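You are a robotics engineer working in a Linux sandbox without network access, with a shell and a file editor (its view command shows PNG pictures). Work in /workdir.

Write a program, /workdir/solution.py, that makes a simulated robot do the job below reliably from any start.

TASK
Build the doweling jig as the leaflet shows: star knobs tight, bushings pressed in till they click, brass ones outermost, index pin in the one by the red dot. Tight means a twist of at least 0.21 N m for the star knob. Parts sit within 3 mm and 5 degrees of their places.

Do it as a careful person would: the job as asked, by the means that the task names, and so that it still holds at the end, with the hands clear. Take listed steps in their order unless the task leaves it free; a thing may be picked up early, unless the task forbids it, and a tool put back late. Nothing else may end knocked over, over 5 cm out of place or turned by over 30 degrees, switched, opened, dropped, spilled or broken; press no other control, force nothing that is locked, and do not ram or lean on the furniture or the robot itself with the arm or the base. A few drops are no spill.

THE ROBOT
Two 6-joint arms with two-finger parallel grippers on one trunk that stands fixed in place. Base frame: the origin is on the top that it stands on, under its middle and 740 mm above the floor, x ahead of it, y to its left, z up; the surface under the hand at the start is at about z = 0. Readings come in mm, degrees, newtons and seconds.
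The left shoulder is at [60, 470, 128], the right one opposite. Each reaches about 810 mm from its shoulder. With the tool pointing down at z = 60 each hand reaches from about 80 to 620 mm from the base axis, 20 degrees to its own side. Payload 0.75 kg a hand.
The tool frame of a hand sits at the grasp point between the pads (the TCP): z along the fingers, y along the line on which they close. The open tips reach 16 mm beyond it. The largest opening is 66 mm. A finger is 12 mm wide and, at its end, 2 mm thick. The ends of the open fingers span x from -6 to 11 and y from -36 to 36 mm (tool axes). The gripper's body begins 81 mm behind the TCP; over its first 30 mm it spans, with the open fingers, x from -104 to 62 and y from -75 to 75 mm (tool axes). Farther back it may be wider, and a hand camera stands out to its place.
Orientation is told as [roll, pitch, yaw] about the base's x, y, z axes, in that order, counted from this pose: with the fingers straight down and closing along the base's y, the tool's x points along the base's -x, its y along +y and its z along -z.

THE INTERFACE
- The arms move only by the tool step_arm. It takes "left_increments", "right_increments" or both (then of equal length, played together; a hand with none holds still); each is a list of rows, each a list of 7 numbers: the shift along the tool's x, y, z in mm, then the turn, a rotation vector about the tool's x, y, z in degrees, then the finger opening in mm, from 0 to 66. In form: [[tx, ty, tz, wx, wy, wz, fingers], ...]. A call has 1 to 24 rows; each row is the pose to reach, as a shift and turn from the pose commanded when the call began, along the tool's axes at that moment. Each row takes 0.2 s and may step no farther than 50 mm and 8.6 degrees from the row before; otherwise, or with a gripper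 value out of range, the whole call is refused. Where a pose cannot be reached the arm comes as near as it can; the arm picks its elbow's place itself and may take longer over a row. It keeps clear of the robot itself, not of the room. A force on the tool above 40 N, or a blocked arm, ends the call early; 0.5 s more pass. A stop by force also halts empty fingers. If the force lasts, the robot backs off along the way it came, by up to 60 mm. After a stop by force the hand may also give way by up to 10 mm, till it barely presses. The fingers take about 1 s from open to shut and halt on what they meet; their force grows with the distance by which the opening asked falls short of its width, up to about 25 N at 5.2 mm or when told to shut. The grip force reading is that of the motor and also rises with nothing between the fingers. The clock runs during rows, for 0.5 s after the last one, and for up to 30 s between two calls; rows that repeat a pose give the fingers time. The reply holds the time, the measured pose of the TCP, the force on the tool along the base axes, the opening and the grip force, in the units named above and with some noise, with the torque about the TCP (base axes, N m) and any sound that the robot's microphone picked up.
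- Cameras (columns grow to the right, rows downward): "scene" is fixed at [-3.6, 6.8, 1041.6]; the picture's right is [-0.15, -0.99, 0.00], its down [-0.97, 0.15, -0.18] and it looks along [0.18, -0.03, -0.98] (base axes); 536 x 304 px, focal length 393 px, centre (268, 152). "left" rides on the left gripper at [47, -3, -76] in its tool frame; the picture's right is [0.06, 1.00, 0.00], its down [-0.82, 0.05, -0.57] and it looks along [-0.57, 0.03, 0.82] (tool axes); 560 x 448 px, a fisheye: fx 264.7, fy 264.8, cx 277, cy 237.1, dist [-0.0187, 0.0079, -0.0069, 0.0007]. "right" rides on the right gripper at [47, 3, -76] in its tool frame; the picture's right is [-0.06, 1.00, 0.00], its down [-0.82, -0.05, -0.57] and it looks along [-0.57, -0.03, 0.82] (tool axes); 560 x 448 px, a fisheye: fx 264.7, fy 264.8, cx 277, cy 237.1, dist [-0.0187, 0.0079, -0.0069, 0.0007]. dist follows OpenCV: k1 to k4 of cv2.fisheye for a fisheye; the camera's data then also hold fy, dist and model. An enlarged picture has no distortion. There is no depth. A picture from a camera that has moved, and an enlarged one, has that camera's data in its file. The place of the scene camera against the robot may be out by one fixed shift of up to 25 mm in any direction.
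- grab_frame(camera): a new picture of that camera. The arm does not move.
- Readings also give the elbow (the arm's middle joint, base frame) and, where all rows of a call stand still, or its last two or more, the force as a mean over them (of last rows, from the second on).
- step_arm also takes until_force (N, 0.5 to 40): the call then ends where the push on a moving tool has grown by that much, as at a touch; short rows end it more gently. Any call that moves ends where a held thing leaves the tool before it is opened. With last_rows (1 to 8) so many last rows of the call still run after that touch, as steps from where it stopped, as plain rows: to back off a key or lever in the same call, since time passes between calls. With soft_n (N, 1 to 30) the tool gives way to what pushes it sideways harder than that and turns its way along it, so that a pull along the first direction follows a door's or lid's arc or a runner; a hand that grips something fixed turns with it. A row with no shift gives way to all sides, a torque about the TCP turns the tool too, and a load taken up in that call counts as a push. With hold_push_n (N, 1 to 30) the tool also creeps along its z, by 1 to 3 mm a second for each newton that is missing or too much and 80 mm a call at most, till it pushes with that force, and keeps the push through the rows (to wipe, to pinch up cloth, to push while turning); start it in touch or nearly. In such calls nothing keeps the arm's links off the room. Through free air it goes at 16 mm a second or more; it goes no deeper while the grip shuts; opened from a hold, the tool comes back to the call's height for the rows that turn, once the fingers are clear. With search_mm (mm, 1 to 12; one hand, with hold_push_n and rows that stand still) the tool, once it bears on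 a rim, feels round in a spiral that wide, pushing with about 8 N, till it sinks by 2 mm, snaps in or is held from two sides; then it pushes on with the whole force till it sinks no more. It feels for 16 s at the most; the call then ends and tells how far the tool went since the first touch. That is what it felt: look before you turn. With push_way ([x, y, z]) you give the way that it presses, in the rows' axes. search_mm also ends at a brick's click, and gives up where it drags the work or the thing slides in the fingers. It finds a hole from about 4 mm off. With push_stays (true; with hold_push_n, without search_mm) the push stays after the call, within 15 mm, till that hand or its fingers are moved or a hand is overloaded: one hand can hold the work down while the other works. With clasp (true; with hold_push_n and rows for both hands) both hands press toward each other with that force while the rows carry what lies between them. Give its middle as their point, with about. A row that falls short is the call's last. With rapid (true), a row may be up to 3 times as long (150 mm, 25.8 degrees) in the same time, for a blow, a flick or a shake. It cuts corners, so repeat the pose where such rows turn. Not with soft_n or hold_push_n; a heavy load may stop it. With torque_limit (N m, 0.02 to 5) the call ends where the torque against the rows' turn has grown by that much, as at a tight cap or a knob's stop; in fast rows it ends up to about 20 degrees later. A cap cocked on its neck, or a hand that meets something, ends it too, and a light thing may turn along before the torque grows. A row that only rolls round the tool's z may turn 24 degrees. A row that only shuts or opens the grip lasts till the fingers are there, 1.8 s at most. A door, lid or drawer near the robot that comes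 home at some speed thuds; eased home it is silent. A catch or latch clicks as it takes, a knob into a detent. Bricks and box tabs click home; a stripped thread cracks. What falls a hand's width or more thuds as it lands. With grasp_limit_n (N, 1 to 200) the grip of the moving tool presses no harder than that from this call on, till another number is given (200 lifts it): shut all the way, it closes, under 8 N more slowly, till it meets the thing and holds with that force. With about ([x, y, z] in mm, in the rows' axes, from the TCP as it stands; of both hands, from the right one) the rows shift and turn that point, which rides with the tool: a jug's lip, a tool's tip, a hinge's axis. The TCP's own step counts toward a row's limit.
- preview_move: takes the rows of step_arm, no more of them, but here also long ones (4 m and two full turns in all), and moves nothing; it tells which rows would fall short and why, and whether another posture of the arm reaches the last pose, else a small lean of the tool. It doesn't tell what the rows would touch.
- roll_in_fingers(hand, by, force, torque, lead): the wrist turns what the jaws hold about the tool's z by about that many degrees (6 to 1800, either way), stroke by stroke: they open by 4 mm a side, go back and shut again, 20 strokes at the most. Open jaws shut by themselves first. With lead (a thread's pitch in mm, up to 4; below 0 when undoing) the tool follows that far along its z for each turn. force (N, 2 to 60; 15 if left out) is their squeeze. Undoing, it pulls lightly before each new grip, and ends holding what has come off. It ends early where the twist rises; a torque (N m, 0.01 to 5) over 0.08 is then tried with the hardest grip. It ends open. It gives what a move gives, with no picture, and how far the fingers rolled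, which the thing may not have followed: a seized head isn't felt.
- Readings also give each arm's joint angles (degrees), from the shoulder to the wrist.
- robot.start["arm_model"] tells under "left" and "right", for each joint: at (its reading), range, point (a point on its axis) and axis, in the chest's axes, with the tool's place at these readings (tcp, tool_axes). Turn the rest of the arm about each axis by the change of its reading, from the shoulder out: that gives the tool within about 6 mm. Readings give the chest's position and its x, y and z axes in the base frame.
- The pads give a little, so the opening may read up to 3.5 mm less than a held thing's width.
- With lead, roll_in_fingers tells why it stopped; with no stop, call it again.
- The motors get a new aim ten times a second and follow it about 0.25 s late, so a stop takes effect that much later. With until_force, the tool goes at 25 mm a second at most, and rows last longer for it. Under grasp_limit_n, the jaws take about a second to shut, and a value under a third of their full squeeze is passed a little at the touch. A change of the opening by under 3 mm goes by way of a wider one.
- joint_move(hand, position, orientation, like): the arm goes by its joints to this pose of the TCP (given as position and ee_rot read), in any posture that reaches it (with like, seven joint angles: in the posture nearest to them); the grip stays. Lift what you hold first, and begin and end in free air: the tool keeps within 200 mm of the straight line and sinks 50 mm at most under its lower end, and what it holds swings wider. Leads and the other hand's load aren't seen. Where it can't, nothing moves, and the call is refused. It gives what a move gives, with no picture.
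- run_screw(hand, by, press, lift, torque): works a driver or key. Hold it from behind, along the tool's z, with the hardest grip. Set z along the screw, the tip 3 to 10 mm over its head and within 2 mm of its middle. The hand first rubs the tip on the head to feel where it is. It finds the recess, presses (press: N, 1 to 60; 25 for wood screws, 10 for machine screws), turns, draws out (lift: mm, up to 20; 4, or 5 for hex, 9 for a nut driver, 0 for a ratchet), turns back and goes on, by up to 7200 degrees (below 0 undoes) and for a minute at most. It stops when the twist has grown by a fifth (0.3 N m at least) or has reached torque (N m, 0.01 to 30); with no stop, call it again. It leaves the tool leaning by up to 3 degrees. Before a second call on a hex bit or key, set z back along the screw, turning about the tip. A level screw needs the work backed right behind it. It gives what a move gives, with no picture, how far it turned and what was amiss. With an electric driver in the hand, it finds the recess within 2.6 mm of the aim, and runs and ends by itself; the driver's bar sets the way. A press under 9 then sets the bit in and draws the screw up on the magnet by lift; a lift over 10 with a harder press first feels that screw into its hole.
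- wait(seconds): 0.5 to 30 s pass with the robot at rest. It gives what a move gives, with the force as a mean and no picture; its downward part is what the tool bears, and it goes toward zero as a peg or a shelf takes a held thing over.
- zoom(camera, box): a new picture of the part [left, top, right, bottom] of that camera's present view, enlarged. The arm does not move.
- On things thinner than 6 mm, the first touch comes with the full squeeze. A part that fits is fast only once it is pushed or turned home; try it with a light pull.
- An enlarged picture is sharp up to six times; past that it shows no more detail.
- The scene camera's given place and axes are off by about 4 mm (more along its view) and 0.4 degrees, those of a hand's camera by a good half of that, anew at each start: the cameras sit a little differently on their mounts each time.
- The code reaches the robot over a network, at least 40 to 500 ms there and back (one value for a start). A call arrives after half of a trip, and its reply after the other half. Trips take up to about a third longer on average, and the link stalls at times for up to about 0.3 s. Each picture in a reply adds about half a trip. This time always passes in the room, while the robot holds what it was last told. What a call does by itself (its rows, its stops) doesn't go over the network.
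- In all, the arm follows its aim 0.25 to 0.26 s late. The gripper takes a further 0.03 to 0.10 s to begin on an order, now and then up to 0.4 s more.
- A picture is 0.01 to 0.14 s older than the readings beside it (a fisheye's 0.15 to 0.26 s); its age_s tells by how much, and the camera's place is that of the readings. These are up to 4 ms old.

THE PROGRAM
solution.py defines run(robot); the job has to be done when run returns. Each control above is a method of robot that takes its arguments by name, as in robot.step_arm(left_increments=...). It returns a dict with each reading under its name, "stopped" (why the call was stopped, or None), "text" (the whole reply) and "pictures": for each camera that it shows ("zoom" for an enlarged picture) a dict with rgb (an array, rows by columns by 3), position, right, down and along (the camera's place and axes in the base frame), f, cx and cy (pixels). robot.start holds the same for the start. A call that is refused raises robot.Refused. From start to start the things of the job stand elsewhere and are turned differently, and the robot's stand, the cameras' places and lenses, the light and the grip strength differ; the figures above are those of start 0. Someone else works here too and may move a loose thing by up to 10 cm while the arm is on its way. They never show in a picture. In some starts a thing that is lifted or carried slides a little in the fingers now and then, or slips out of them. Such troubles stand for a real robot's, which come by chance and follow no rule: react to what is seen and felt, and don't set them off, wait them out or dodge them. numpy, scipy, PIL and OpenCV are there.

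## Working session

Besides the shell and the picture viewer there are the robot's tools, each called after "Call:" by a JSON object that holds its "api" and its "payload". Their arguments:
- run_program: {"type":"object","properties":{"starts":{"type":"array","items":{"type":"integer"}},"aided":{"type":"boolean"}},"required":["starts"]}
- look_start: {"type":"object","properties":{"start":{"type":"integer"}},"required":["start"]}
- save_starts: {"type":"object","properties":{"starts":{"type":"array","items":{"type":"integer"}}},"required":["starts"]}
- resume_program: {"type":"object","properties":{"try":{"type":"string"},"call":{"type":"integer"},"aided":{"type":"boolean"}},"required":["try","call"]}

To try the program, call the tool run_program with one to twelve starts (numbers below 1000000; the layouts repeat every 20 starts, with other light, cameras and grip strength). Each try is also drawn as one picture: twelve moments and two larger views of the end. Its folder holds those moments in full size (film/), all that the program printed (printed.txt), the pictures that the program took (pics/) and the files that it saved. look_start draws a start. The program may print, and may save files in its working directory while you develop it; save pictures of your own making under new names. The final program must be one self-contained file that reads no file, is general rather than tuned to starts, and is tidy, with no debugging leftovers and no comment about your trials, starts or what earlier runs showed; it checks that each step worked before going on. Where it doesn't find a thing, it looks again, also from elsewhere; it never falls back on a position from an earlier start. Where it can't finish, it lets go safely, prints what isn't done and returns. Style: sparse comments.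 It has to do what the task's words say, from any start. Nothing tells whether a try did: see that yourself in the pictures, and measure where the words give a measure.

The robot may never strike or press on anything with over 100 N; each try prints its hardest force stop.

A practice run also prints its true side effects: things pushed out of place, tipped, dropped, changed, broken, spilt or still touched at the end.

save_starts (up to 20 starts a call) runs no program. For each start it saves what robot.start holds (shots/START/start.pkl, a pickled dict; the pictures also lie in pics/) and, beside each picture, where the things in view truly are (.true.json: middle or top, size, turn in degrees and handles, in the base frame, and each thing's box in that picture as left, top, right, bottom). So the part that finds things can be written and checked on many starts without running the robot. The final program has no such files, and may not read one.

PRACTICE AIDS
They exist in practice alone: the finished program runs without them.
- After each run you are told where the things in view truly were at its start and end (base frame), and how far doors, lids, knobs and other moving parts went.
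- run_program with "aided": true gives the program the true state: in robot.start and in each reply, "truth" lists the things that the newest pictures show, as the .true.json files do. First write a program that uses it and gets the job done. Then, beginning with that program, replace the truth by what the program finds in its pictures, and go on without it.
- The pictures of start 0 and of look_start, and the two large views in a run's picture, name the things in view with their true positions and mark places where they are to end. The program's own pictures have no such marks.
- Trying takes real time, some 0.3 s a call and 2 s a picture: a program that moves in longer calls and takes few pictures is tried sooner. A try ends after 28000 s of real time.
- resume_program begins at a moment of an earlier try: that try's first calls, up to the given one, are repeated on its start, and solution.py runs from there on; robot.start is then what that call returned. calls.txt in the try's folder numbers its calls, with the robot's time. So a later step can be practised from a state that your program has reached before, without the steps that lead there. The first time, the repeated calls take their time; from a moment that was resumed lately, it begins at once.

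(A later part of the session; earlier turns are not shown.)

```bash
cd /workdir && cat src/f_cell.py src/g_search.py
```

```text
# ---------------------------------------------------------------- the cell

NUDGED = doubt([4, 4, 0.05], [0.02, 0.02, 3])
SLID = doubt([2.5, 0.4, 2.5], [1.5, 7, 3])
EXACT, FAIR, ROUGH = doubt(0.1, 0.03), doubt(0.5, 0.15), doubt(1.5, 0.4)


class Cell:
    """The robot, its cameras and the parts."""

    def __init__(self, robot):
        self.robot, self.belief, self.parts = robot, Belief(), []
        self.left, self.right = self.arms = [Arm(self, side) for side in ("left", "right")]
        self.fixtures = [(POLE, np.eye(4))] + [(ARM_BASE, flat(*arm.shoulder[:2], 0)) for arm in self.arms]
        self.wall, self.clicks = self.right.shoulder[1] - 85, 0

    def add(self, kind, name=None):
        self.parts.append(Part(self.belief, kind, name or kind.name))
        return self.parts[-1]

    def solids(self, skip=()):
        return self.fixtures + [(part.shape, part.T) for part in self.parts if part.placed and part not in skip]

    def call(self, name, **arguments):
        try:
            reply = getattr(self.robot, name)(**arguments)
        except self.robot.Refused as refusal:
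            raise Trouble(f"{name} was refused: {refusal}") from refusal
        if "left_position" in reply:
            for arm in self.arms:
                arm.read(reply)
            heard = reply["text"].partition("heard:")[2].partition("\n")[0]
            self.clicks += "snap" in heard or "click" in heard
        return reply

    def picture(self, arm, around=None):
        """A picture from a hand: the whole view, or one enlarged to hold these points."""
        if around is None:
            view = View(self.call("grab_frame", camera=arm.side)["pictures"][arm.side])
        else:
            lens = arm.fisheye
            uv = lens.project(apply(inv(arm.camera().T), around))
            half = np.clip(np.ptp(uv, axis=0).max() / 2 + 12, 48, 200)
            middle = np.clip((uv.min(0) + uv.max(0)) / 2, half, np.array([lens.w, lens.h]) - half)
            box = [int(x) for x in (*(middle - half), *(middle + half))]
            view = View(self.call("zoom", camera=arm.side, box=box)["pictures"]["zoom"])
        view.arm, view.q, view.white = arm, arm.q, arm.white
        view.opening = arm.opening + (1.5 if arm.held else 0)
        return view

    def screen(self, view, skip=(), slack=-0.3):
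        """A test for points, in the camera's frame, that the fingers or other things cover."""
        camera, mount = view.arm.camera(view.q).T, self.belief.value[view.arm.side, "mount"]
        others = [(shape, inv(T) @ camera) for shape, T in self.solids(skip)]

        def hidden(X):
            covered = behind_fingers(mount[:3, 3], apply(mount, X), view.opening)
            for shape, T in others:
                covered |= shape.hides(T[:3, 3], apply(T, X), slack)
            return covered
        return hidden

    def take_in(self, view, part, fit, noise=EXACT):
        self.belief.observe(lambda: view.arm.camera(view.q).inverse() @ part.frame(), fit.T, fit.H, fit.b, noise)

    def match(self, view, part, upset=None, least=0.5, noise=EXACT):
        """Refines a part's pose, allowing for an `upset` of it. False: it isn't there; None: it is out of view."""
        guess, hidden = view.arm.camera(view.q).inverse() @ part.frame(), self.screen(view, [part])
        cov = self.belief.cov(guess) + doubt(0.23, 0.04) + noise
        fit = best_fit(view, part.shape, guess.T, cov, hidden)
        if fit is None:
            return None
        if upset is not None and (fit.quality < 0.88 or fit.surprise > 15):
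            moves = guess.J[:, self.belief.rows[part.root]]
            other = best_fit(view, part.shape, guess.T, cov + moves @ upset @ moves.T, hidden)
            if other.bears_out(least) and other.merit > fit.merit + 0.05:
                self.belief.loosen(part.root, upset)
                fit = other
        if fit.bears_out(least):
            self.take_in(view, part, fit, noise)
        return fit.bears_out(least)

    def trial(self, view, kind, guess, noise, aimed=50.0, skip=()):
        """Fits a shape at a guessed frame whose bearing in this view is good to `aimed` mm."""
        seen = view.arm.camera(view.q).inverse() @ guess
        cov = self.belief.cov(seen) + noise
        ray, H = unit(inv(seen.T)[:3, 3]), np.zeros((6, 6))
        H[:3, :3] = (np.eye(3) - np.outer(ray, ray)) / aimed ** 2
        return best_fit(view, kind.shape, seen.T, cov, self.screen(view, skip), np.linalg.inv(np.linalg.inv(cov) + H))

    def find_fingers(self, view):
        """Learns from the fingertips how the camera sits on its hand."""
        def predict():
            return self.belief.frame((view.arm.side, "mount")).inverse()
        guess = predict()
        fit = best_fit(view, finger_shape(view.opening), guess.T, self.belief.cov(guess) + doubt(0.2, 0.05),
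                       lambda X: np.zeros(len(X), bool))
        if fit is not None and fit.bears_out(0.5):
            self.belief.observe(predict, fit.T, fit.H, fit.b, doubt(0.25, 0.3))


# ---------------------------------------------------------------- finding things

def ring(lx, ly, z, step):
    return Shape().box(lx, ly, z, z).edges(UP, step)[0][::2]


def grid(xs, ys, z):
    return np.stack(np.meshgrid(xs, ys, [z], indexing="ij"), -1)[:, :, 0]


def peaks(score, size, least, count):
    found = np.argwhere((score == ndimage.maximum_filter(score, size)) & (score > least))
    return sorted(map(tuple, found), key=lambda index: -score[index])[:count]


class Scan:
    """A wide picture, to be searched for what the known things do not explain."""

    def __init__(self, cell, view):
        self.cell, self.view = cell, view
        self.refresh()
        bright, yellow, red = view.colours()
        light = bright / np.median(bright[self.free > 0])
        paper = np.clip((light - 1) / 0.25, -1, 1) + np.clip(yellow / 0.03 + 1, -1, 1)
        self.features = {"shade": 0.5 * np.log(bright + 10), "yellow": 3 * yellow, "red": 3 * red, "paper": paper / 2,
                         "wood": np.clip(yellow / 0.06, -1, 1), "brown": np.clip(red / 0.08, -1, 1)}

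    def refresh(self):
        view = self.view
        self.camera = view.arm.camera(view.q).T
        uv = grid(np.arange(1, view.w, 4), np.arange(1, view.h, 4), 0)[..., :2].reshape(-1, 2)
        rays = view.rays(uv)
        sink = np.maximum(-rays @ self.camera[2, :3], 0.15)
        free = view.shows(uv, 6) & ~self.cell.screen(view, slack=-4)(rays * (self.camera[2, 3] / sink)[:, None])
        free = cv2.erode(free.reshape(-1, len(range(1, view.h, 4))).T.astype(np.float32), np.ones((2, 2)))
        self.free = cv2.resize(free, (view.w, view.h), interpolation=cv2.INTER_NEAREST)

    def at(self, X, names, reach):
        """These features at points of the room, and last whether the points are in sight."""
        image = np.dstack([self.features[name] * self.free for name in names] + [self.free]).astype(np.float32)
        near = np.linalg.norm((X - self.camera[:3, 3])[..., :2], axis=-1, keepdims=True) < reach
        return self.view.sample(image, self.view.project(apply(inv(self.camera), X))) * near

    def specks(self, z=6.0):
        """Small things on the table: how plainly each shows, where it is, and its hue."""
        xs, ys = (c + np.arange(-420, 421, 2.0) for c in self.camera[:2, 3])
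        image, score = self.at(grid(xs, ys, z), ["shade", "yellow", "red"], 410), 0
        for r in (3.5, 5.5, 8.0):
            inner, outer = cv2.GaussianBlur(image, (0, 0), 0.45 * r), cv2.GaussianBlur(image, (0, 0), 1.2)
            around = np.stack([np.roll(outer, np.rint((1.3 * r + 3) * np.array([np.cos(a), np.sin(a)])).astype(int),
                                       (0, 1)) for a in np.arange(12) * np.pi / 6])
            seen = around[..., 3] > 0.97
            contrast = np.sort(np.where(seen, np.linalg.norm((around - inner)[..., :3], axis=-1), 9), 0)[2]
            bare = np.where(seen, around[..., 1], 0).sum(0) < 0.03 * seen.sum(0)
            score = np.maximum(score, contrast * (inner[..., 3] > 0.97) * (seen.sum(0) > 7) * bare)
        eye, found = self.camera[:3, 3], []
        for i, j in peaks(score, 17, 0.15, 8):
            hue = "red" if image[i, j, 2] > 0.45 else "yellow" if image[i, j, 1] > 0.2 else "grey"
            ray = np.array([xs[i], ys[j], z]) - eye
            found.append((score[i, j], eye + ray * ((38 if hue == "red" else z) - eye[2]) / ray[2], hue))
        return found


def pooled(scans, X, name, reach):
    """A feature's mean over all scans that show the points, and whether any does."""
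    total = sum(scan.at(X, [name], reach) for scan in scans)
    return total / np.maximum(total[..., 1:], 1)


def hunt(scans, name, inside, outside, yaws, reach=520.0, span=((-60, 620), (-600, 600)), step=4.0):
    """The places, best first, where a feature is high at the inside points and low at the outside ones."""
    pad = int(np.linalg.norm(outside[:, :2], axis=1).max() / step) + 2
    xs, ys = (np.arange(lo - pad * step, hi + pad * step, step) for lo, hi in span)
    layers = {z: pooled(scans, grid(xs, ys, z), name, reach) for z in {*inside[:, 2], *outside[:, 2]}}
    n, m, scores = len(xs) - 2 * pad, len(ys) - 2 * pad, []
    for yaw in yaws:
        score = 0
        for sign, points in ((1, inside), (-1, outside)):
            cells = np.rint(points @ yawed(yaw).T / step).astype(int) + pad
            total = sum(layers[z][i:i + n, j:j + m] for z, (i, j, _) in zip(points[:, 2], cells)) / len(points)
            score = score + np.where(total[..., 1] > 0.65, sign * total[..., 0] / (0.3 + 0.7 * total[..., 1]), -9)
        scores.append(score)
    scores = np.array(scores)
    return [(scores[:, i, j].max(), flat(xs[i + pad], ys[j + pad], 0, yaws[scores[:, i, j].argmax()]))
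            for i, j in peaks(scores.max(0), int(pad * 0.7) * 2 + 1, 0.6, 3)]


def hunt_slabs(scans, name, lx, ly, top):
    inside = np.vstack([ring(lx - 10, ly - 10, z, lx / 8) for z in (0.2 * top, 0.8 * top)])
    outside = ring(lx + 12 + top, ly + 12 + top, top / 2, lx / 16)
    return hunt(scans, name, inside, outside, np.arange(0, 180, 4))


def hunt_leaflets(scans):
    sides = [(0, y, z) for z in (10, 70, 140) for y in (-1, 1)]
    inside = apply(SLOPE, [(0, y, z) for z in (6, 70, 140) for y in np.linspace(-203, 203, 9)])
    outside = np.vstack([[(-8, y, 0) for y in np.linspace(-200, 200, 14)],
                         *(apply(SLOPE, np.multiply(sides, [1, y, 1])) for y in (219, 235))])
    return hunt(scans, "paper", inside.round(), outside.round(), np.arange(-30, 31, 2), 700, ((280, 640), (-400, 900)))
```

```bash
cd /workdir && cat src/h_move.py src/i_find.py
```

```text
# ---------------------------------------------------------------- moving about

CRUISE, FAR_EDGE = 84.0, 600.0
OPEN_SPOTS = list(product((210.0, 290.0), (0.0, -130.0, 130.0, -250.0, 250.0)))
LEANS = (0, 10, -10, 20, -20, 30, -30, 45, -45)
UNFIT = 90.0


class Mover(Cell):
    """Chooses poses and ways that keep the hands clear of things."""

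    def room(self, X, skip=()):
        """How far each point keeps from the things and the walls."""
        room = np.minimum(X[..., 1] - self.wall, FAR_EDGE - X[..., 0])
        for shape, T in self.solids(skip):
            room = np.minimum(room, shape.distance(apply(inv(T), X)))
        return room

    def costs(self, arm, poses, opening, skip=()):
        """How awkward these poses of the hand are; from UNFIT on they won't do."""
        hand = hand_cloud(opening)
        X = np.array([apply(T, hand) for T in poses])
        room = np.minimum(self.room(X, skip), 4 * X[..., 2] + 4).min(1)
        slack = np.array([arm.slack(T) for T in poses])
        roll = np.array([max(abs(arm.roll(T)), abs(arm.posture(T)[3])) for T in poses])
        lean = np.array([180 - tilt_of(T) for T in poses])
        return (2.5 * lack(room, 9) + 0.3 * lack(slack, 20) + 0.02 * roll + 0.5 * lean
                + 100 * ((room < 1) | (slack < 0) | (roll > 164) | (lean > 62)))

    def travel(self, arm, goal, opening=None):
        self.park(self.left if arm is self.right else self.right)
        self.cross(arm, goal, opening)

    def park(self, arm):
        if not arm.parked:
            self.cross(arm, facing([310, np.sign(arm.shoulder[1]) * 410, 215], 0))
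        arm.parked = True

    def cross(self, arm, goal, opening=None):
        """Up, across and down to the goal."""
        X, start, arm.parked = hand_cloud(max(arm.asked, opening or 0)), arm.T, False
        if arm.held:
            X = np.vstack([X, apply(arm.held.local, arm.held.shape.cloud())])
        a, b = (arm.eased(raised(T, lack(apply(T, X)[:, 2].min(), CRUISE))) for T in (start, goal))
        routes = [[start, goal]] * bool(apart(start, goal) < 70) + [[start, a, b, goal]]
        for spot in sorted(OPEN_SPOTS, key=lambda p: apart(flat(*p, 0), a) + apart(flat(*p, 0), b)):
            p = [*spot, max(a[2, 3], b[2, 3])]
            routes.append([start, a, *(facing(p, arm.bearing(p) + arm.roll(T)) for T in (a, b)), b, goal])
        best = None
        for route in routes:
            path = [start] + [arm.eased(T) for A, B in pairwise(route) for T in arm.line(A, B)[1:]]
            room = self.room(np.array([apply(T, X) for T in path]), [arm.held]).min(1)
            squeeze = lack(room.min(), min(room[0] - 2, room[-1] - 2, 12))
            if best is None or squeeze < best[0] - 1:
                best = squeeze, path
            if not squeeze:
                break
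        arm.follow(best[1], opening=opening, rest=2)
        if np.linalg.norm(gap(arm.T, best[1][-1])[:3]) > 12:
            raise Trouble(f"the {arm.side} arm fell short of {goal[:3, 3].round()}")

    def overlook(self, arm, X, z):
        """Takes the hand to about this height, where its camera sees the points well."""
        middle, poses, extra = X.mean(0), [], []
        inward = unit([250 - middle[0], 0.5 * arm.shoulder[1] - middle[1], 0])
        for shift, roll in product((0, 50, 110), range(-135, 136, 45)):
            p = np.array([*middle[:2], z]) + shift * inward
            heading = arm.bearing(p) + roll
            poses.append(arm.eased(facing(p + 20 * yawed(heading)[:, 0], heading)))
            seen = apply(inv(poses[-1]), X)
            shown = arm.fisheye.shows(arm.fisheye.project(apply(inv(arm.mount), seen)), 12)
            shown &= ~behind_fingers(arm.mount[:3, 3], seen, arm.opening if arm.held else OPEN)
            extra.append(0.15 * shift + 60 * (1 - shown.mean()) + 0.02 * abs(roll - arm.roll(arm.T)))
        costs = self.costs(arm, poses, OPEN, [arm.held]) + extra
        self.travel(arm, poses[costs.argmin()], None if arm.held else OPEN)

    def nearest_arm(self, p):
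        holding = [arm for arm in self.arms if arm.held and np.linalg.norm((p - arm.shoulder)[:2]) < 640]
        return min(holding or self.arms, key=lambda arm: np.linalg.norm(p - arm.shoulder))

    def best_turn(self, arm, part, grip, target):
        """The cost and the turn about its own axis with which a part, gripped so, is best set at the target."""
        turns = range(0, 360, part.kind.period if part.kind.big else 15)
        poses = [target @ flat(0, 0, part.kind.clearance(grip) + 0.5, deg) @ inv(grip) for deg in turns]
        costs = self.costs(arm, poses, part.kind.opening, [part])
        return costs.min(), turns[costs.argmin()]

    def best_grasp(self, part, target, leans=LEANS):
        """The arm and the grip that serve best to take a part to the target, or None."""
        kind, T, options = part.kind, part.T, []
        level = 0 if kind.period else np.arctan2(T[2, 1], T[2, 0]) / DEG
        for arm, lean in product(self.arms, leans):
            if np.linalg.norm((T[:3, 3] - arm.shoulder)[:2]) > 720 or any(cost < abs(lean) for cost, *_ in options):
                continue
            turns = level + np.arange(0, 360, min(kind.period, 180) or 15)
            grips = [kind.grip(lean) @ flat(0, 0, 0, -deg) for deg in turns]
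            poses = [T @ inv(grip) for grip in grips]
            costs = self.costs(arm, poses, kind.opening, [part]) + [40 * abs(P[2, 1]) * (not kind.big) for P in poses]
            for k in np.argsort(costs)[:1 + kind.big]:
                onward = self.best_turn(arm, part, grips[k], target)[0] if costs[k] < UNFIT else UNFIT
                if onward < UNFIT:
                    options.append((costs[k] + onward, arm, grips[k], turns[k]))
        return min(options, key=lambda option: option[0])[1:] if options else None


# ---------------------------------------------------------------- looking round

VANTAGES = [(300, 400, 105), (170, 130, 70), (330, 300, 20), (250, 130, -30), (60, 160, -80), (200, 200, -115)]
BENCH_X, BENCH_Y = np.arange(-100, 640, 4.0), np.arange(-620, 620, 4.0)


def bench_cell(p):
    return round((p[0] - BENCH_X[0]) / 4), round((p[1] - BENCH_Y[0]) / 4)


class Finder(Mover):
    """Finds the parts, and learns from them how the hands truly stand."""

    def __init__(self, robot):
        super().__init__(robot)
        self.block, self.fence, self.plate, self.stand, self.pin = map(self.add, (BLOCK, FENCE, PLATE, STAND, PIN))
        self.washers, self.knobs = [self.add(WASHER) for _ in range(2)], [self.add(KNOB) for _ in range(2)]
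        self.steel = [self.add(BUSHING, "steel bushing") for _ in STEEL_X]
        self.brass = [self.add(BUSHING, "brass bushing") for _ in BRASS_X]
        self.clutter = np.zeros((len(BENCH_X), len(BENCH_Y)), bool)

    @property
    def jig(self):
        """The part that shows where the jig is."""
        return self.plate if self.plate.known and self.plate.parent is self.fence else self.fence

    def vantage(self, arm, x, y, roll):
        side = np.sign(arm.shoulder[1])
        p = [x, side * y, 290]
        self.travel(arm, arm.eased(facing(p, arm.bearing(p) + side * roll)), None if arm.held else OPEN)
        return self.picture(arm)

    def survey(self):
        slabs, scans = (self.block, self.fence, self.plate), []
        for arm in (self.right, self.left):
            for vantage in VANTAGES:
                view = self.vantage(arm, *vantage)
                if vantage is VANTAGES[0]:
                    self.find_fingers(view)
                for part in slabs:
                    if part.known:
                        self.match(view, part, least=0.85, noise=ROUGH)
                scans.append(Scan(self, view))
                for part in slabs:
                    if not part.known:
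                        self.spot_slab(scans[-1], part, 0.9, ROUGH)
        for scan, part in product(scans[::-1], slabs):
            if part.known:
                self.match(scan.view, part, least=0.85, noise=FAIR)
        self.map_bench(scans)
        for part in slabs:
            if not part.known:
                self.find(part)
        self.find_washers(scans)
        self.find_bushings()
        self.find_loose(scans, [part for part in (*self.knobs, self.pin) if not part.known])

    def map_bench(self, scans):
        """Notes the leaflets, the wall and the wooden rests."""
        for scan in scans:
            scan.refresh()
        self.fixtures += [(LEAFLET, T) for score, T in hunt_leaflets(scans) if score > 0.8]
        for scan in scans:
            scan.refresh()
        ys = np.arange(-520, -900, -6.0)
        total = pooled(scans[:len(VANTAGES)], grid(np.arange(200, 520, 8.0), ys, 0), "wood", 600).sum(0)
        tone = total[:, 0] / (total[:, 1] + 1e-3)
        self.wall = min(self.wall, ys[np.argmax(tone > tone[0] / 2)] + 20)
        wood, seen = np.moveaxis(pooled(scans, grid(BENCH_X, BENCH_Y, 8), "wood", 330), 2, 0)
        self.clutter = ndimage.binary_opening((seen > 0.9) & (wood > np.median(wood[seen > 0.9]) + 0.5), np.ones((2, 2)))

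    def spot_slab(self, scan, part, least, noise=EXACT):
        """Looks for the block, the fence or the plate in one wide picture."""
        face = self.jig if part is self.fence else part
        kind, top, spread = face.kind, face.kind.height, doubt([50, 50, 0.2], [0.1, 0.1, 4])
        on_part = np.eye(4) if face is part else face.local
        if face is not part:
            top, least = FENCE_H + PLATE_H, least - 0.1
        elif kind is PLATE:
            top, spread = 21, doubt([50, 50, 4], [6, 2.5, 4])
        lx, ly = 2 * kind.shape.boxes[0][1][:2]
        for score, T in hunt_slabs([scan], "brown" if kind is PLATE else "wood", lx, ly, top):
            guesses = [raised(T, top) @ flat(0, 0, 0, deg) for deg in range(0, kind.period, 180) if score > 1.0]
            fits = [(self.trial(scan.view, kind, guess, spread, 8), guess) for guess in guesses]
            fit, guess = max(fits, key=lambda pair: pair[0].merit if pair[0] else 0, default=(None, None))
            if fit and fit.bears_out(least):
                part.put(None, guess @ inv(on_part), spread)
                self.take_in(scan.view, face, fit, noise)
                scan.refresh()
                return
            if fit and fit.bears_out(0.65):
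                part.last = scan.camera @ fit.T

    def adopt(self, view, part, parent, guesses, spread, least):
        """Takes the part to be at the best of these poses on its parent, if the picture bears that out."""
        frames = [parent.frame() @ T if parent else Frame(T) for T in guesses]
        fits = [self.trial(view, part.kind, frame, spread) for frame in frames]
        fit, guess = max(zip(fits, guesses), key=lambda pair: pair[0].merit if pair[0] else 0)
        if fit and fit.bears_out(least) and self.room(apply(view.arm.camera(view.q).T @ fit.T, -2 * UP), [parent]) > 0:
            part.put(parent, guess, spread)
            self.take_in(view, part, fit)
        return part.known

    def tint(self, view, T, radii):
        """Yellowness and redness on rings round a part's top."""
        X = [r * yawed(deg)[0] for r in radii for deg in range(0, 360, 15)]
        uv = view.project(apply(inv(view.arm.camera(view.q).T) @ T, X))
        return view.sample(np.dstack(view.colours()[1:]), uv[None])[0].T

    def find_washers(self, scans):
        for _, T in hunt_slabs(scans, "wood", 90, 40, STAND.height):
            guess = raised(T, STAND.height)
            arm, X = self.nearest_arm(T[:3, 3]), apply(guess, 1.3 * STAND.shape.cloud())
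            self.overlook(arm, X, 150)
            view = self.picture(arm, X)
            if self.adopt(view, self.stand, None, [guess], doubt([8, 8, 0.3], [0.1, 0.1, 5]), 0.6):
                for washer, x in zip(self.washers, PEGS_X):
                    self.adopt(view, washer, self.stand, [pose([x, 0, PEG_TOP - STAND.height])], doubt([1, 1, 0.5], 1), 0.5)
                return

    def find_bushings(self):
        """Sorts the bushings in the block by colour. Glare bleaches brass, so it may take several views."""
        arm, bushings = self.nearest_arm(self.block.T[:3, 3]), self.steel + self.brass
        seats, play = [pose([x, y, HEAD_H]) for x, y in POCKETS], doubt([0.5, 0.5, 0.3], 1)
        quality, top, whole = np.zeros((3, len(seats)))
        for shift in (0, -60, 60):
            self.overlook(arm, self.block.cloud() + shift * self.block.T[:3, 0], 190)
            self.sight(arm, self.block)
            view = self.picture(arm, self.block.cloud())
            self.match(view, self.block)
            for k, seat in enumerate(seats):
                head = pose([*seat[:2, 3], PIN_HEAD_H - 2])
                if np.median(self.tint(view, self.block.T @ head, [3])[1]) > 0.15:
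                    if not self.pin.known:
                        self.adopt(view, self.pin, self.block, [head], doubt([0.7, 0.7, 1], 1.5), 0.4)
                    continue
                fit = self.trial(view, BUSHING, self.block.frame() @ seat, play, skip=bushings)
                if fit and fit.count > 25 and fit.quality > 0.4:
                    quality[k] = max(quality[k], fit.quality)
                    top[k] = max(top[k], np.median(self.tint(view, self.block.T @ seat, [6.3])[0]))
                    whole[k] = max(whole[k], np.percentile(self.tint(view, self.block.T @ seat, [3, 4.5, 6, 7.5])[0], 80))
            filled = sorted(np.argsort(-quality)[:len(bushings)], key=lambda k: top[k] + whole[k])
            print("   pockets", quality.round(2).tolist(), top.round(2).tolist(), whole.round(2).tolist())
            if quality[filled].min() > 0.55 and np.diff((top + whole)[filled])[len(self.steel) - 1] > 0.2:
                break
        for part, k in zip(bushings, filled):
            if quality[k]:
                part.put(self.block, seats[k], play)

    def find_loose(self, scans, parts):
        """Looks closely at the specks in these scans till the parts are found."""
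        for scan in scans:
            scan.refresh()
        tried, wooden = [], ndimage.binary_dilation(self.clutter, iterations=3)
        for _, p, hue in sorted((speck for scan in scans for speck in scan.specks()), key=lambda speck: -speck[0]):
            if not (-50 < p[0] < 560 and abs(p[1]) < 560) or self.room(p) < 3 or len(tried) > 3 + len(parts):
                continue
            wanted = [part for part in parts if not part.known and (part.kind is PIN) == (hue == "red")]
            if hue == "yellow":
                wanted = [part for part in wanted if part in self.brass and not wooden[bench_cell(p)]]
            arm = self.nearest_arm(p)
            if wanted and all(np.linalg.norm((p - other)[:2]) > 25 for other in tried):
                tried.append(p)
                kind = wanted[0].kind
                self.overlook(arm, ball(p, 30), 150)
                guesses = [flat(*p[:2], kind.height, deg) for deg in range(0, kind.period or 1, 20)]
                self.adopt(self.picture(arm, ball(p, 42)), wanted[0], None, guesses, doubt([9, 9, 0.3], [0.5, 0.5, 7]), 0.55)

    def find(self, part):
        """Looks for a lost part where it was last, then from all round."""
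        p = np.array([250.0, 0, 0]) if part.last is None else part.last[:3, 3]
        arms = sorted(self.arms, key=lambda arm: arm is not self.nearest_arm(p))
        for arm, vantage in [(arms[0], None), *product(arms, VANTAGES)]:
            if vantage:
                view = self.vantage(arm, *vantage)
            else:
                self.overlook(arm, ball(p * [1, 1, 0], 120), 250)
                view = self.picture(arm)
            if part.kind.big:
                self.spot_slab(Scan(self, view), part, 0.82 if vantage else 0.72)
            else:
                self.find_loose([Scan(self, view)], [part])
            if part.known:
                return
        raise Trouble(f"the {part.name} is nowhere to be seen")

    def sight(self, arm, part, upset=NUDGED):
        """Makes sure that a part is where it is thought to be, and measures it."""
        view = self.picture(arm, None if part.kind.big else np.vstack([ball(p, 9) for p in part.cloud()]))
        if not self.match(view, part, upset):
            (part.root if part.kind.big else part).lose()
            raise Trouble(f"the {part.name} is not where it was")
        return view
```

```bash
cd /workdir && cat src/j_job.py; cat devtail.py build.py ed.py
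```

```text
# ---------------------------------------------------------------- the job

TRIES = 5
TIGHT = 0.35
FINGERTIP = np.array([0, 0, TIP_Z])


class Job(Finder):
    """The steps of the leaflet."""

    def free_map(self, skip):
        """How far each spot of the bench lies from what stands on it."""
        taken = self.clutter | np.any([self.room(grid(BENCH_X, BENCH_Y, z), skip) < 2 for z in (6, 18, 35)], 0)
        return 4 * ndimage.distance_transform_edt(~taken)

    def choose_site(self):
        """A pose for the fence where both hands reach the studs and the knobs can be turned."""
        sites = [flat(x, y, FENCE_H, deg) for x, y, deg in product(range(170, 340, 8), range(-104, 105, 8), range(0, 360, 10))]
        sites = np.array([self.fence.T, self.fence.T @ flat(0, 0, 0, 180)] + sites)
        outline = [(x, y, 0) for x in np.linspace(-130, 130, 14) for y in (-40, -11, 18)]
        X = np.array([(STUD_X, 0, 0), (-STUD_X, 0, 0)] + outline) @ sites[:, :3, :3].transpose(0, 2, 1) + sites[:, None, :3, 3]
        cells = [(X[..., 0] - BENCH_X[0]) / 4, (X[..., 1] - BENCH_Y[0]) / 4]
        low = ndimage.map_coordinates(self.free_map([self.fence]), cells, order=1).min(1)
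        high = self.room(X[:, :2] + [0, 0, 135]).min(1)
        left, right = (np.linalg.norm((X - arm.shoulder)[..., :2], axis=2) for arm in self.arms)
        costs = (2 * lack(low, 28) + 40 * lack(low, 10) + 0.7 * lack(high, 140) + 10 * lack(high, 105)
                 + lack(540, right[:, :2].max(1)) + 10 * lack(564, right[:, :2].max(1)) + 0.1 * right[:, 2:].mean(1)
                 + 0.5 * lack(555, left[:, :2].max(1)) + 10 * lack(600, left[:, :2].max(1)))
        costs[:2] -= 15
        k = costs.argmin()
        print("   site", k, sites[k][:2, 3], round(yaw_of(sites[k])), "cost %.0f low %.0f high %.0f left %.0f right %.0f" % (costs[k], low[k], high[k], left[k, :2].max(), right[k, :2].max()))
        return sites[k]

    def free_spot(self, arm, part):
        """A pose on the bench where the part can be put down and taken up again at ease."""
        X = grid(BENCH_X, BENCH_Y, 0)
        reach = np.linalg.norm((X - arm.shoulder)[..., :2], axis=2)
        need = np.linalg.norm(part.shape.cloud()[:, :2], axis=1).max() + 35
        costs = (5 * lack(self.free_map([part]), need) + lack(self.room(X + [0, 0, 120], [part]), 140) + lack(reach, 290)
                 + lack(480, reach) + 5 * lack(450, abs(X[..., 1])) + 0.05 * np.linalg.norm(X - part.T[:3, 3], axis=2))
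        return flat(*X.reshape(-1, 3)[costs.argmin(), :2], part.kind.height, yaw_of(part.T))

    # ---- taking up and putting down

    def locate(self, part):
        if not part.placed:
            self.find(part.root if part.known else part)

    def fetch(self, part, target, leans=LEANS):
        """The arm that holds the part, which is taken up first if need be."""
        if part.known and isinstance(part.parent, Arm):
            return part.parent
        self.locate(part)
        grasp = self.best_grasp(part, target, leans)
        if grasp is None:
            raise Trouble(f"no hand can take the {part.name} to its place")
        arm, grip, deg = grasp
        if not part.kind.big:
            part.turn(deg)
            grip = grip @ flat(0, 0, 0, deg)
        self.take(arm, part, grip)
        return arm

    def take(self, arm, part, grip):
        kind = part.kind

        def goal(mm=0.0):
            return raised(part.T @ inv(grip), mm)
        self.travel(arm, goal(kind.depth + 20), kind.opening)
        if part.parent is self.block:
            self.sight(arm, self.block)
        self.sight(arm, part)
        over = arm.eased(goal(kind.depth + 6))
        arm.follow(arm.line(arm.T, over) + arm.line(over, arm.short_of(goal(), 5))[1:], 12)
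        arm.aim(goal(), FINGERTIP, 0.6)
        for _ in range(2):
            if arm.T[2, 3] > goal(1)[2, 3]:
                arm.dip(goal(), FINGERTIP, touching=True)
        miss = gap(goal(), arm.T)
        if np.linalg.norm(miss[:3]) > 4:
            raise Trouble(f"the fingers did not get round the {part.name}")
        arm.fingers(0)
        if not arm.grips(kind):
            arm.fingers(kind.opening)
            part.lose()
            raise Trouble(f"the fingers missed the {part.name}")
        part.hand_to(arm, doubt([0.7, 0.7 + abs(miss[1]), 0.7], [1, 2, 2]))
        arm.held = part
        arm.rise(kind.draw + 6, 8, rest=2)
        self.check_grip(arm)

    def check_grip(self, arm, around=()):
        """Measures how the held part lies between the fingers."""
        part = arm.held
        part.loosen([0.15, 0.1, 0.15], [0.2, 0.5, 0.2])
        view = self.picture(arm, None if part.kind.big else np.vstack([*(ball(p, 5) for p in part.cloud()), *around]))
        if not arm.grips(part.kind) or not (self.match(view, part, SLID) or self.match(view, part, 6 * SLID)):
            raise Trouble(f"the {part.name} has slipped in the fingers")
        return view

    def let_go(self, arm):
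        part = arm.held
        part.hand_to(None, doubt([1, 1, 2], 1))
        arm.held = None
        arm.fingers(part.kind.opening)

    def put_down(self, arm, target):
        part = arm.held
        deg = self.best_turn(arm, part, part.local, target)[1]

        def goal(mm):
            return raised(target @ flat(0, 0, 0, deg) @ inv(part.local), mm)
        self.travel(arm, goal(45))
        self.check_grip(arm)
        low = part.kind.clearance(part.local)
        for mm, pace in ((low + 6, 8), (low - 2, 3)):
            arm.go(goal(mm), pace, touching=True)
            if arm.T[2, 3] > goal(mm + 6)[2, 3]:
                self.clutter |= part.shape.distance(apply(inv(target), grid(BENCH_X, BENCH_Y, target[2, 3] - 1))) < 0
                raise Trouble(f"something lies under the {part.name}")
        self.let_go(arm)
        part.rests()
        arm.rise(part.kind.depth + 25, rest=2)
        self.sight(arm, part)

    # ---- fitting

    def sight_studs(self, arm, over):
        """The held plate would hide the fence from above, so each stud is looked at from beside it."""
        aside = 80 * np.sign(over[:3, 1] @ (arm.shoulder - over[:3, 3]))
        for along in (90, -70):
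            views = [arm.eased(raised(over @ pose([along, aside, 0]), mm)) for mm in (0, 40, 80)]
            X = np.vstack([hand_cloud(OPEN), apply(arm.held.local, PLATE.shape.cloud())])
            self.travel(arm, max(views, key=lambda T: min(self.room(apply(T, X), [arm.held]).min(), 10)))
            self.sight(arm, self.fence)

    def enter(self, arm, seat, deg=None):
        """Lines the held part up with its seat on the fence and starts it in. Gives the tool's pose by height."""
        part, kind = arm.held, arm.held.kind
        self.locate(self.jig)
        if deg is None:
            cost, deg = self.best_turn(arm, part, part.local, self.fence.T @ seat)
            if cost >= UNFIT:
                self.put_down(arm, self.free_spot(arm, part))
                raise Trouble(f"the {part.name} cannot be set in with this grip")

        def goal(mm=0.0):
            return raised(self.fence.T @ seat @ flat(0, 0, 0, deg) @ inv(part.local), kind.entry + mm)

        def depth():
            return (apply(goal(), tip) - apply(arm.T, tip))[2]
        if kind.big:
            self.sight_studs(arm, goal(24))
        self.travel(arm, arm.eased(goal(24)))
        if not kind.big:
            self.sight(arm, self.jig)
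        arm.go(arm.short_of(goal(), 7), 12, rest=2)
        self.match(self.check_grip(arm, [ball(apply(self.fence.T @ seat, [0, 0, -kind.height / 2]), 24)]), self.jig)
        tip = apply(part.local, [0, 0, -kind.height])
        if np.linalg.norm(gap(arm.T, arm.short_of(goal(), 7))[:3]) > 4 or depth() > -2:
            arm.go(arm.short_of(goal(), 7), 6)
        arm.aim(goal(), tip, 0.45 if kind.big else 0.3, 0.2 if kind.big else 3)
        report(arm, goal(), tip, "aimed")
        arm.dip(goal(-3.5), tip, touching=True)
        report(arm, goal(), tip, "dipped")
        for mm in (1.0, 1.9) * (kind is not KNOB):
            if depth() < 2.2:
                arm.wiggle(goal(), tip, mm, 6 if kind.big else 3)
                report(arm, goal(), tip, "wiggled")
        if depth() < 2.0 and kind is not KNOB:
            self.fence.loosen([1, 1, 0], [0, 0, 0.5])
            raise Trouble(f"the {part.name} did not go in")
        return goal

    def leave(self, arm, seat, play):
        part = arm.held
        self.let_go(arm)
        part.put(self.fence, seat, play)
        self.fence.loosen([1, 1, 0], [0, 0, 0.5])
        arm.rise(part.kind.depth + 18, 8, rest=2)

    def inspect(self, part):
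        """Looks whether a part that was let go sits in its seat."""
        self.locate(self.jig)
        arm = min(self.arms, key=lambda arm: np.linalg.norm((arm.T - part.T)[:3, 3]))
        if np.linalg.norm((arm.T - part.T)[:3, 3]) > 60:
            arm = self.nearest_arm(part.T[:3, 3])
            self.overlook(arm, part.cloud(), part.T[2, 3] + 50)
        self.sight(arm, self.jig)
        if not part.kind.big:
            self.sight(arm, part, None)

    def lay_fence(self):
        for part in (self.fence, self.pin, *self.knobs):
            self.locate(part)
        site = self.choose_site()
        if self.fence.parent or apart(site, self.fence.T) > 1 or abs(wrap(yaw_of(inv(site) @ self.fence.T), 180)) > 1:
            self.put_down(self.fetch(self.fence, site), site)
        if abs(yaw_of(inv(site) @ self.fence.T)) > 90:
            self.fence.turn(180)

    def fit_plate(self):
        seat = pose([0, -STUD_Y, PLATE_H])
        if self.plate.parent is not self.fence:
            self.locate(self.fence)
            arm = self.fetch(self.plate, self.fence.T @ seat)
            goal = self.enter(arm, seat)
            arm.go(goal(-PLATE.entry - 1.5), 4, touching=True)
            report(arm, goal(-PLATE.entry), FINGERTIP, "down")
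            self.leave(arm, seat, doubt([0.3, 0.3, 0.2], [0.2, 0.1, 0.15]))
        self.inspect(self.plate)

    def fit_washer(self, washer, x):
        seat = pose([x, 0, PLATE_H + WASHER.height])
        if washer.parent is not self.fence:
            self.locate(self.jig)
            arm = self.fetch(washer, self.fence.T @ seat)
            goal = self.enter(arm, seat)
            arm.go(goal(WASHER.clearance(washer.local) + 0.5 - WASHER.entry), 3, touching=True)
            self.leave(arm, seat, doubt([0.3, 0.3, 0.3], 0.5))
        self.inspect(washer)

    def sweep(self, arm, seat, skip):
        """The widest range of the wrist's roll in which the hand turns freely over a stud."""
        p, rolls = (self.fence.T @ seat)[:3, 3], np.arange(-160, 161, 10)
        X = np.array([apply(facing(p, arm.bearing(p) + roll), hand_cloud(KNOB.opening)) for roll in rolls])
        runs, count = ndimage.label(self.room(X, skip).min(1) > 4)
        free = max((rolls[runs == k] for k in range(1, count + 1)), key=len, default=[0])
        if np.ptp(free) < 70:
            raise Trouble("there is no room to turn the knob")
        return free[0], free[-1]

    def fit_knob(self, knob, x):
        seat = pose([x, 0, PLATE_H + WASHER.height + KNOB.height])
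        if knob.parent is not self.fence:
            self.locate(self.jig)
            self.locate(knob)
            target = self.fence.T @ seat
            if not knob.parent and self.best_grasp(knob, target, [0]) is None:
                spot = self.free_spot(self.nearest_arm(knob.T[:3, 3]), knob)
                self.put_down(self.fetch(knob, spot), spot)
            arm = self.fetch(knob, target, [0])
            low, high = self.sweep(arm, seat, [knob, *self.washers])
            upright = facing(target[:3, 3], arm.bearing(target[:3, 3]) + high - 4)
            self.enter(arm, seat, yaw_of(inv(target) @ upright @ knob.local))
            self.tighten(arm, low, high)
            swing = adjoint(seat) @ doubt([1.5, 1.5, 0], [0, 0, 3]) @ adjoint(seat).T
            self.belief.loosen(self.fence, swing)
            self.leave(arm, seat @ flat(0, 0, 0, yaw_of(inv(self.fence.T) @ knob.T)), doubt([0.3, 0.3, 1], [0.5, 0.5, 15]))
        self.inspect(knob)

    def tighten(self, arm, low, high):
        """Turns the held knob down stroke by stroke. Near the end the hand bears on it, or the jig would turn along."""
        turned, steps, bearing = 0.0, 0, 0
        while not (steps > 1 and arm.twist > TIGHT):
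            roll = arm.roll(arm.T)
            if turned > 2600 or steps > 16:
                self.let_go(arm)
                raise Trouble("the star knob does not get tight")
            push = 10 + steps // 4 * 4 if steps or turned + roll - low > 1400 else 0
            if roll - low < 12:
                arm.fingers(KNOB.opening)
                arm.spin(-60 * ((high - roll + 5) // 60), then=0)
                bearing, steps = 0, min(steps, 1)
                print("   regrip", arm.T[:3, 3], arm.opening, "idle", round(arm.twist, 2), arm.force)
                continue
            if push != bearing:
                arm.play([arm.q], push=push)
                bearing = push
            if steps:
                arm.spin(3, 1.5)
                steps = steps + 1 if steps < 4 or arm.twist > 0.12 else 0
                print("   step %.2f" % arm.twist, arm.force, arm.T[:3, 3])
            else:
                deg = min(roll - low, 299)
                if arm.spin(deg, 13 if push else 22, lead=deg / 360 * PITCH, torque_limit=0.1)["stopped"]:
                    steps, bearing = 1, 0
                print("   stroke", round(turned + roll - arm.roll(arm.T)), arm.T[:3, 3], "twist %.2f" % arm.twist, arm.force)
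            turned += roll - arm.roll(arm.T)
        print("   tight after", round(turned))

    def fit_bushing(self, bushing, x):
        seat = pose([x, SEAT_Y - STUD_Y, PLATE_H + HEAD_H])
        if bushing.parent is not self.fence:
            self.locate(self.jig)
            arm = self.fetch(bushing, self.fence.T @ seat)
            goal, clicks = self.enter(arm, seat), self.clicks
            arm.go(goal(-9), 3, touching=True)
            for push in (6, 12, 20):
                if self.clicks == clicks:
                    arm.go(goal(-BUSHING.entry), 2, push=push)
                    report(arm, goal(-BUSHING.entry), FINGERTIP, "push %d" % push)
            self.leave(arm, seat, doubt([0.15, 0.15, 1.5], 0.5))
            print("   click", self.clicks - clicks)
        self.inspect(bushing)
        print("   height %.1f" % (bushing.local[2, 3] - seat[2, 3]))

    def fit_pin(self):
        seat = pose([BRASS_X[1], SEAT_Y - STUD_Y, PLATE_H + HEAD_H + PIN_HEAD_H])
        if self.pin.parent is not self.fence:
            self.locate(self.jig)
            arm = self.fetch(self.pin, self.fence.T @ seat)
            goal = self.enter(arm, seat)
            arm.go(goal(-PIN.entry - 1), 3, touching=True)
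            report(arm, goal(-PIN.entry), FINGERTIP, "down")
            self.leave(arm, seat, doubt([0.2, 0.2, 1.5], 0.7))
        self.inspect(self.pin)
        print("   height %.1f" % (self.pin.local[2, 3] - seat[2, 3]))

    # ---- the whole

    def recover(self):
        """Notes what has left the fingers and takes the hands up."""
        self.call("wait", seconds=0.5)
        for arm in self.arms:
            if arm.held and not arm.grips(arm.held.kind):
                part = arm.held
                self.let_go(arm)
                part.lose()
            if arm.T[2, 3] < 130:
                arm.rise(30, 8)

    def persist(self, step, *arguments):
        for left in reversed(range(TRIES)):
            try:
                return step(*arguments)
            except Trouble as trouble:
                if not left:
                    raise
                print(f"Trying again: {trouble}.")
                self.recover()

    def steps(self):
        studs = (STUD_X, -STUD_X)
        return ([("looking round", self.survey), ("fence", self.lay_fence), ("plate", self.fit_plate)]
                + [("washer", self.fit_washer, *pair) for pair in zip(self.washers, studs)]
                + [("star knob", self.fit_knob, *pair) for pair in zip(self.knobs, studs)]
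                + [(part.name, self.fit_bushing, part, x) for part, x in zip(self.steel + self.brass, STEEL_X + BRASS_X)]
                + [("index pin", self.fit_pin)])


def run(robot):
    job = Job(robot)
    steps = job.steps()
    try:
        while steps:
            job.persist(*steps[0][1:])
            steps.pop(0)
        print("The jig is built.")
    except Trouble as trouble:
        print(f"Stopped: {trouble}. Not done: {', '.join(step[0] for step in steps)}.")
    for arm in job.arms:
        job.park(arm)
# ---- development harness
import pickle, os, time, sys, traceback, copyreg, builtins
np.set_printoptions(suppress=True, linewidth=200, precision=1)
LOG = []; TAP = None; _out = open('detail.txt', 'w')
_print = builtins.print
def print(*a, **k):
    _print(*a, **k, file=_out); _out.flush()
    if a and not str(a[0]).startswith(' '): _print('#%d' % TAP.n, *a, **k)
class Tap:
    def __init__(s, robot):
        s.r = robot; s.start = robot.start; s.Refused = robot.Refused; s.n = 0; s.last = robot.start
    def __getattr__(s, name):
        if name.startswith('__'): raise AttributeError(name)
        def f(**k):
            s.n += 1
            r = getattr(s.r, name)(**k)
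            e = {a: b for a, b in r.items() if a != 'pictures'}
            e['cams'] = {c: {a: b for a, b in p.items() if a != 'rgb'} for c, p in r.get('pictures', {}).items()}
            LOG.append((name, k, e))
            if 'left_position' in r:
                s.last = r
                tail = [l for l in r['text'].split('chest axes')[-1].split('\n')[1:] if l.strip() and 'stops so far' not in l and not l.startswith('stopped')]
                if tail: print('  #%d %s: %s' % (s.n, name, ' | '.join(tail)[:300]))
            if r.get('stopped'): print('  #%d %s STOP: %s' % (s.n, name, r['stopped'][:120]))
            return r
        return f
_bf = best_fit
def best_fit(view, shape, T, cov, hidden, spread=None):
    fit = _bf(view, shape, T, cov, hidden, spread)
    view.__dict__.setdefault('fits', []).append(fit)
    return fit
def fitinfo(f): return 'none' if f is None else 'q%.2f n%d s%.0f' % (f.quality, f.count, f.surprise)
_match = Cell.match
def _m(self, view, part, *a, **k):
    cam = lambda: view.arm.camera(view.q).T
    before = inv(cam()) @ part.T; n = len(view.__dict__.get('fits', []))
    ok = _match(self, view, part, *a, **k)
    d = cam()[:3, :3] @ ((inv(cam()) @ part.T)[:3, 3] - before[:3, 3])
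    if ok is not None: print('  #%d match %s %s' % (view.n, part.name, 'ok ' if ok else 'BAD'), ' / '.join(map(fitinfo, view.fits[n:])), d, *(['grip', part.local[:3, 3], 'tilt %.1f' % (180 - tilt_of(part.local))] if isinstance(part.parent, Arm) else []))
    draw_fits(view)
    return ok
Cell.match = _m
_trial = Cell.trial
def _t(self, view, kind, *a, **k):
    f = _trial(self, view, kind, *a, **k); print('  #%d trial %s' % (view.n, kind.name), fitinfo(f)); draw_fits(view); return f
Cell.trial = _t
_pic = Cell.picture
def _p(self, *a, **k):
    v = _pic(self, *a, **k); v.n = TAP.n; return v
Cell.picture = _p
def draw_fits(v):
    im = v.rgb[:, :, ::-1].copy()
    for f in v.fits:
        if f is None or not f.count: continue
        for u, m in zip(v.project(apply(f.T, f.X)), f.met):
            cv2.circle(im, tuple(int(x) for x in np.round(u * 16)), 14, (0, 255, 0) if m > .5 else (0, 0, 255), -1, cv2.LINE_AA, 4)
    cv2.imwrite('fit%04d.jpg' % v.n, im)
def report(arm, T, tip, tag):
    d = apply(arm.T, tip) - apply(T, tip); print('  #%d' % TAP.n, tag, d, gap(T, arm.T)[3:] / DEG, 'F', arm.force, 'w', arm.opening)
class Pick(pickle.Pickler):
    def persistent_id(s, o):
        if isinstance(o, Tap): return 'robot'
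        if isinstance(o, type) and globals().get(o.__name__) is o and o.__module__ == Cell.__module__: return 'class ' + o.__name__
        if isinstance(o, (Shape, Kind)):
            for k, v in globals().items():
                if v is o: return 'class ' + k
                if isinstance(v, Kind) and v.shape is o: return 'shape ' + k
class Unpick(pickle.Unpickler):
    def persistent_load(s, p): return TAP if p == 'robot' else globals()[p[6:]] if p[:5] == 'class' else globals()[p[6:]].shape
def checkpoint(obj, tag):
    with open('ck_%s.pkl' % tag, 'wb') as f:
        p = Pick(f); p.dispatch_table = {c: (lambda o: (copyreg._reconstructor, (type(o), object, None), o.__dict__)) for c in globals().values() if isinstance(c, type) and c.__module__ == Cell.__module__}
        p.dump((TAP.n, obj))
def restore(path):
    n, obj = Unpick(open(path, 'rb')).load(); TAP.n = n
    return obj
RESUME = None; UNTIL = 99
_persist, _recover, _init, _steps, _run = Job.persist, Job.recover, Job.__init__, Job.steps, run
def _ps(self, step, *a):
    self.stepno = getattr(self, 'stepno', -1) + 1
    if self.stepno >= UNTIL: raise Trouble('dev stop')
    checkpoint(self, str(TAP.n)); print(' == step %d %s call %d t %.0f' % (self.stepno, step.__name__, TAP.n, TAP.last['t']))
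    r = _persist(self, step, *a)
    if self.stepno == 0: print('  found', [(p.name[:7], p.T[:3, 3].round().astype(int).tolist()) if p.known else (p.name, None) for p in self.parts], 'wall', self.wall, 'leaflets', [(T[:2, 3], round(yaw_of(T))) for s, T in self.fixtures[3:]])
    return r
def _rc(self):
    checkpoint(self, '%d_r' % TAP.n); _recover(self)
def _in(self, robot):
    if not RESUME: return _init(self, robot)
    old = restore(RESUME); self.__dict__ = old.__dict__
    for arm in self.arms: arm.cell = self
    self.first = self.stepno; self.stepno -= 1
    if RESUME.endswith('_r.pkl'): _recover(self)
Job.persist, Job.recover, Job.__init__ = _ps, _rc, _in
Job.steps = lambda self: _steps(self)[getattr(self, 'first', 0):]
def run(robot):
    global TAP
    TAP = Tap(robot); t0 = time.time()
    LOG.append(('start', {}, {a: b for a, b in robot.start.items() if a != 'pictures'}))
    LOG[0][2]['cams0'] = {c: {a: b for a, b in p.items() if a != 'rgb'} for c, p in robot.start.get('pictures', {}).items()}
    try:
        _run(TAP)
    except Exception:
        print(traceback.format_exc()[-900:])
    finally:
        pickle.dump(LOG, open('log.pkl', 'wb'))
        print('sim %.0f s' % TAP.last.get('t', 0), 'real %.0f s' % (time.time() - t0), 'cpu %.0f s' % time.process_time())
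import glob,sys
parts=[open(f).read() for f in sorted(glob.glob('/workdir/src/[a-z]_*.py'))]
if sys.argv[1:]:
    parts.append('\n\n'+open('/workdir/devtail.py').read())
    for a in sys.argv[2:]: parts.append('\n'+(open(a).read() if a.endswith('.py') else a)+'\n')
open('/workdir/solution.py','w').write(''.join(parts))
compile(''.join(parts),'solution.py','exec')
def sub(f,a,b):
    f=[x for x in __import__('glob').glob('/workdir/src/%s_*.py'%f)][0] if len(f)==1 else f
    s=open(f).read(); assert s.count(a)==1,(f,a[:70],s.count(a)); open(f,'w').write(s.replace(a,b))
def cut(f,a,b,new):
    f=[x for x in __import__('glob').glob('/workdir/src/%s_*.py'%f)][0] if len(f)==1 else f
    s=open(f).read(); assert s.count(a)==1,(f,a,s.count(a)); i=s.index(a); j=s.index(b,i+1) if b else len(s); open(f,'w').write(s[:i]+new+s[j:])
```

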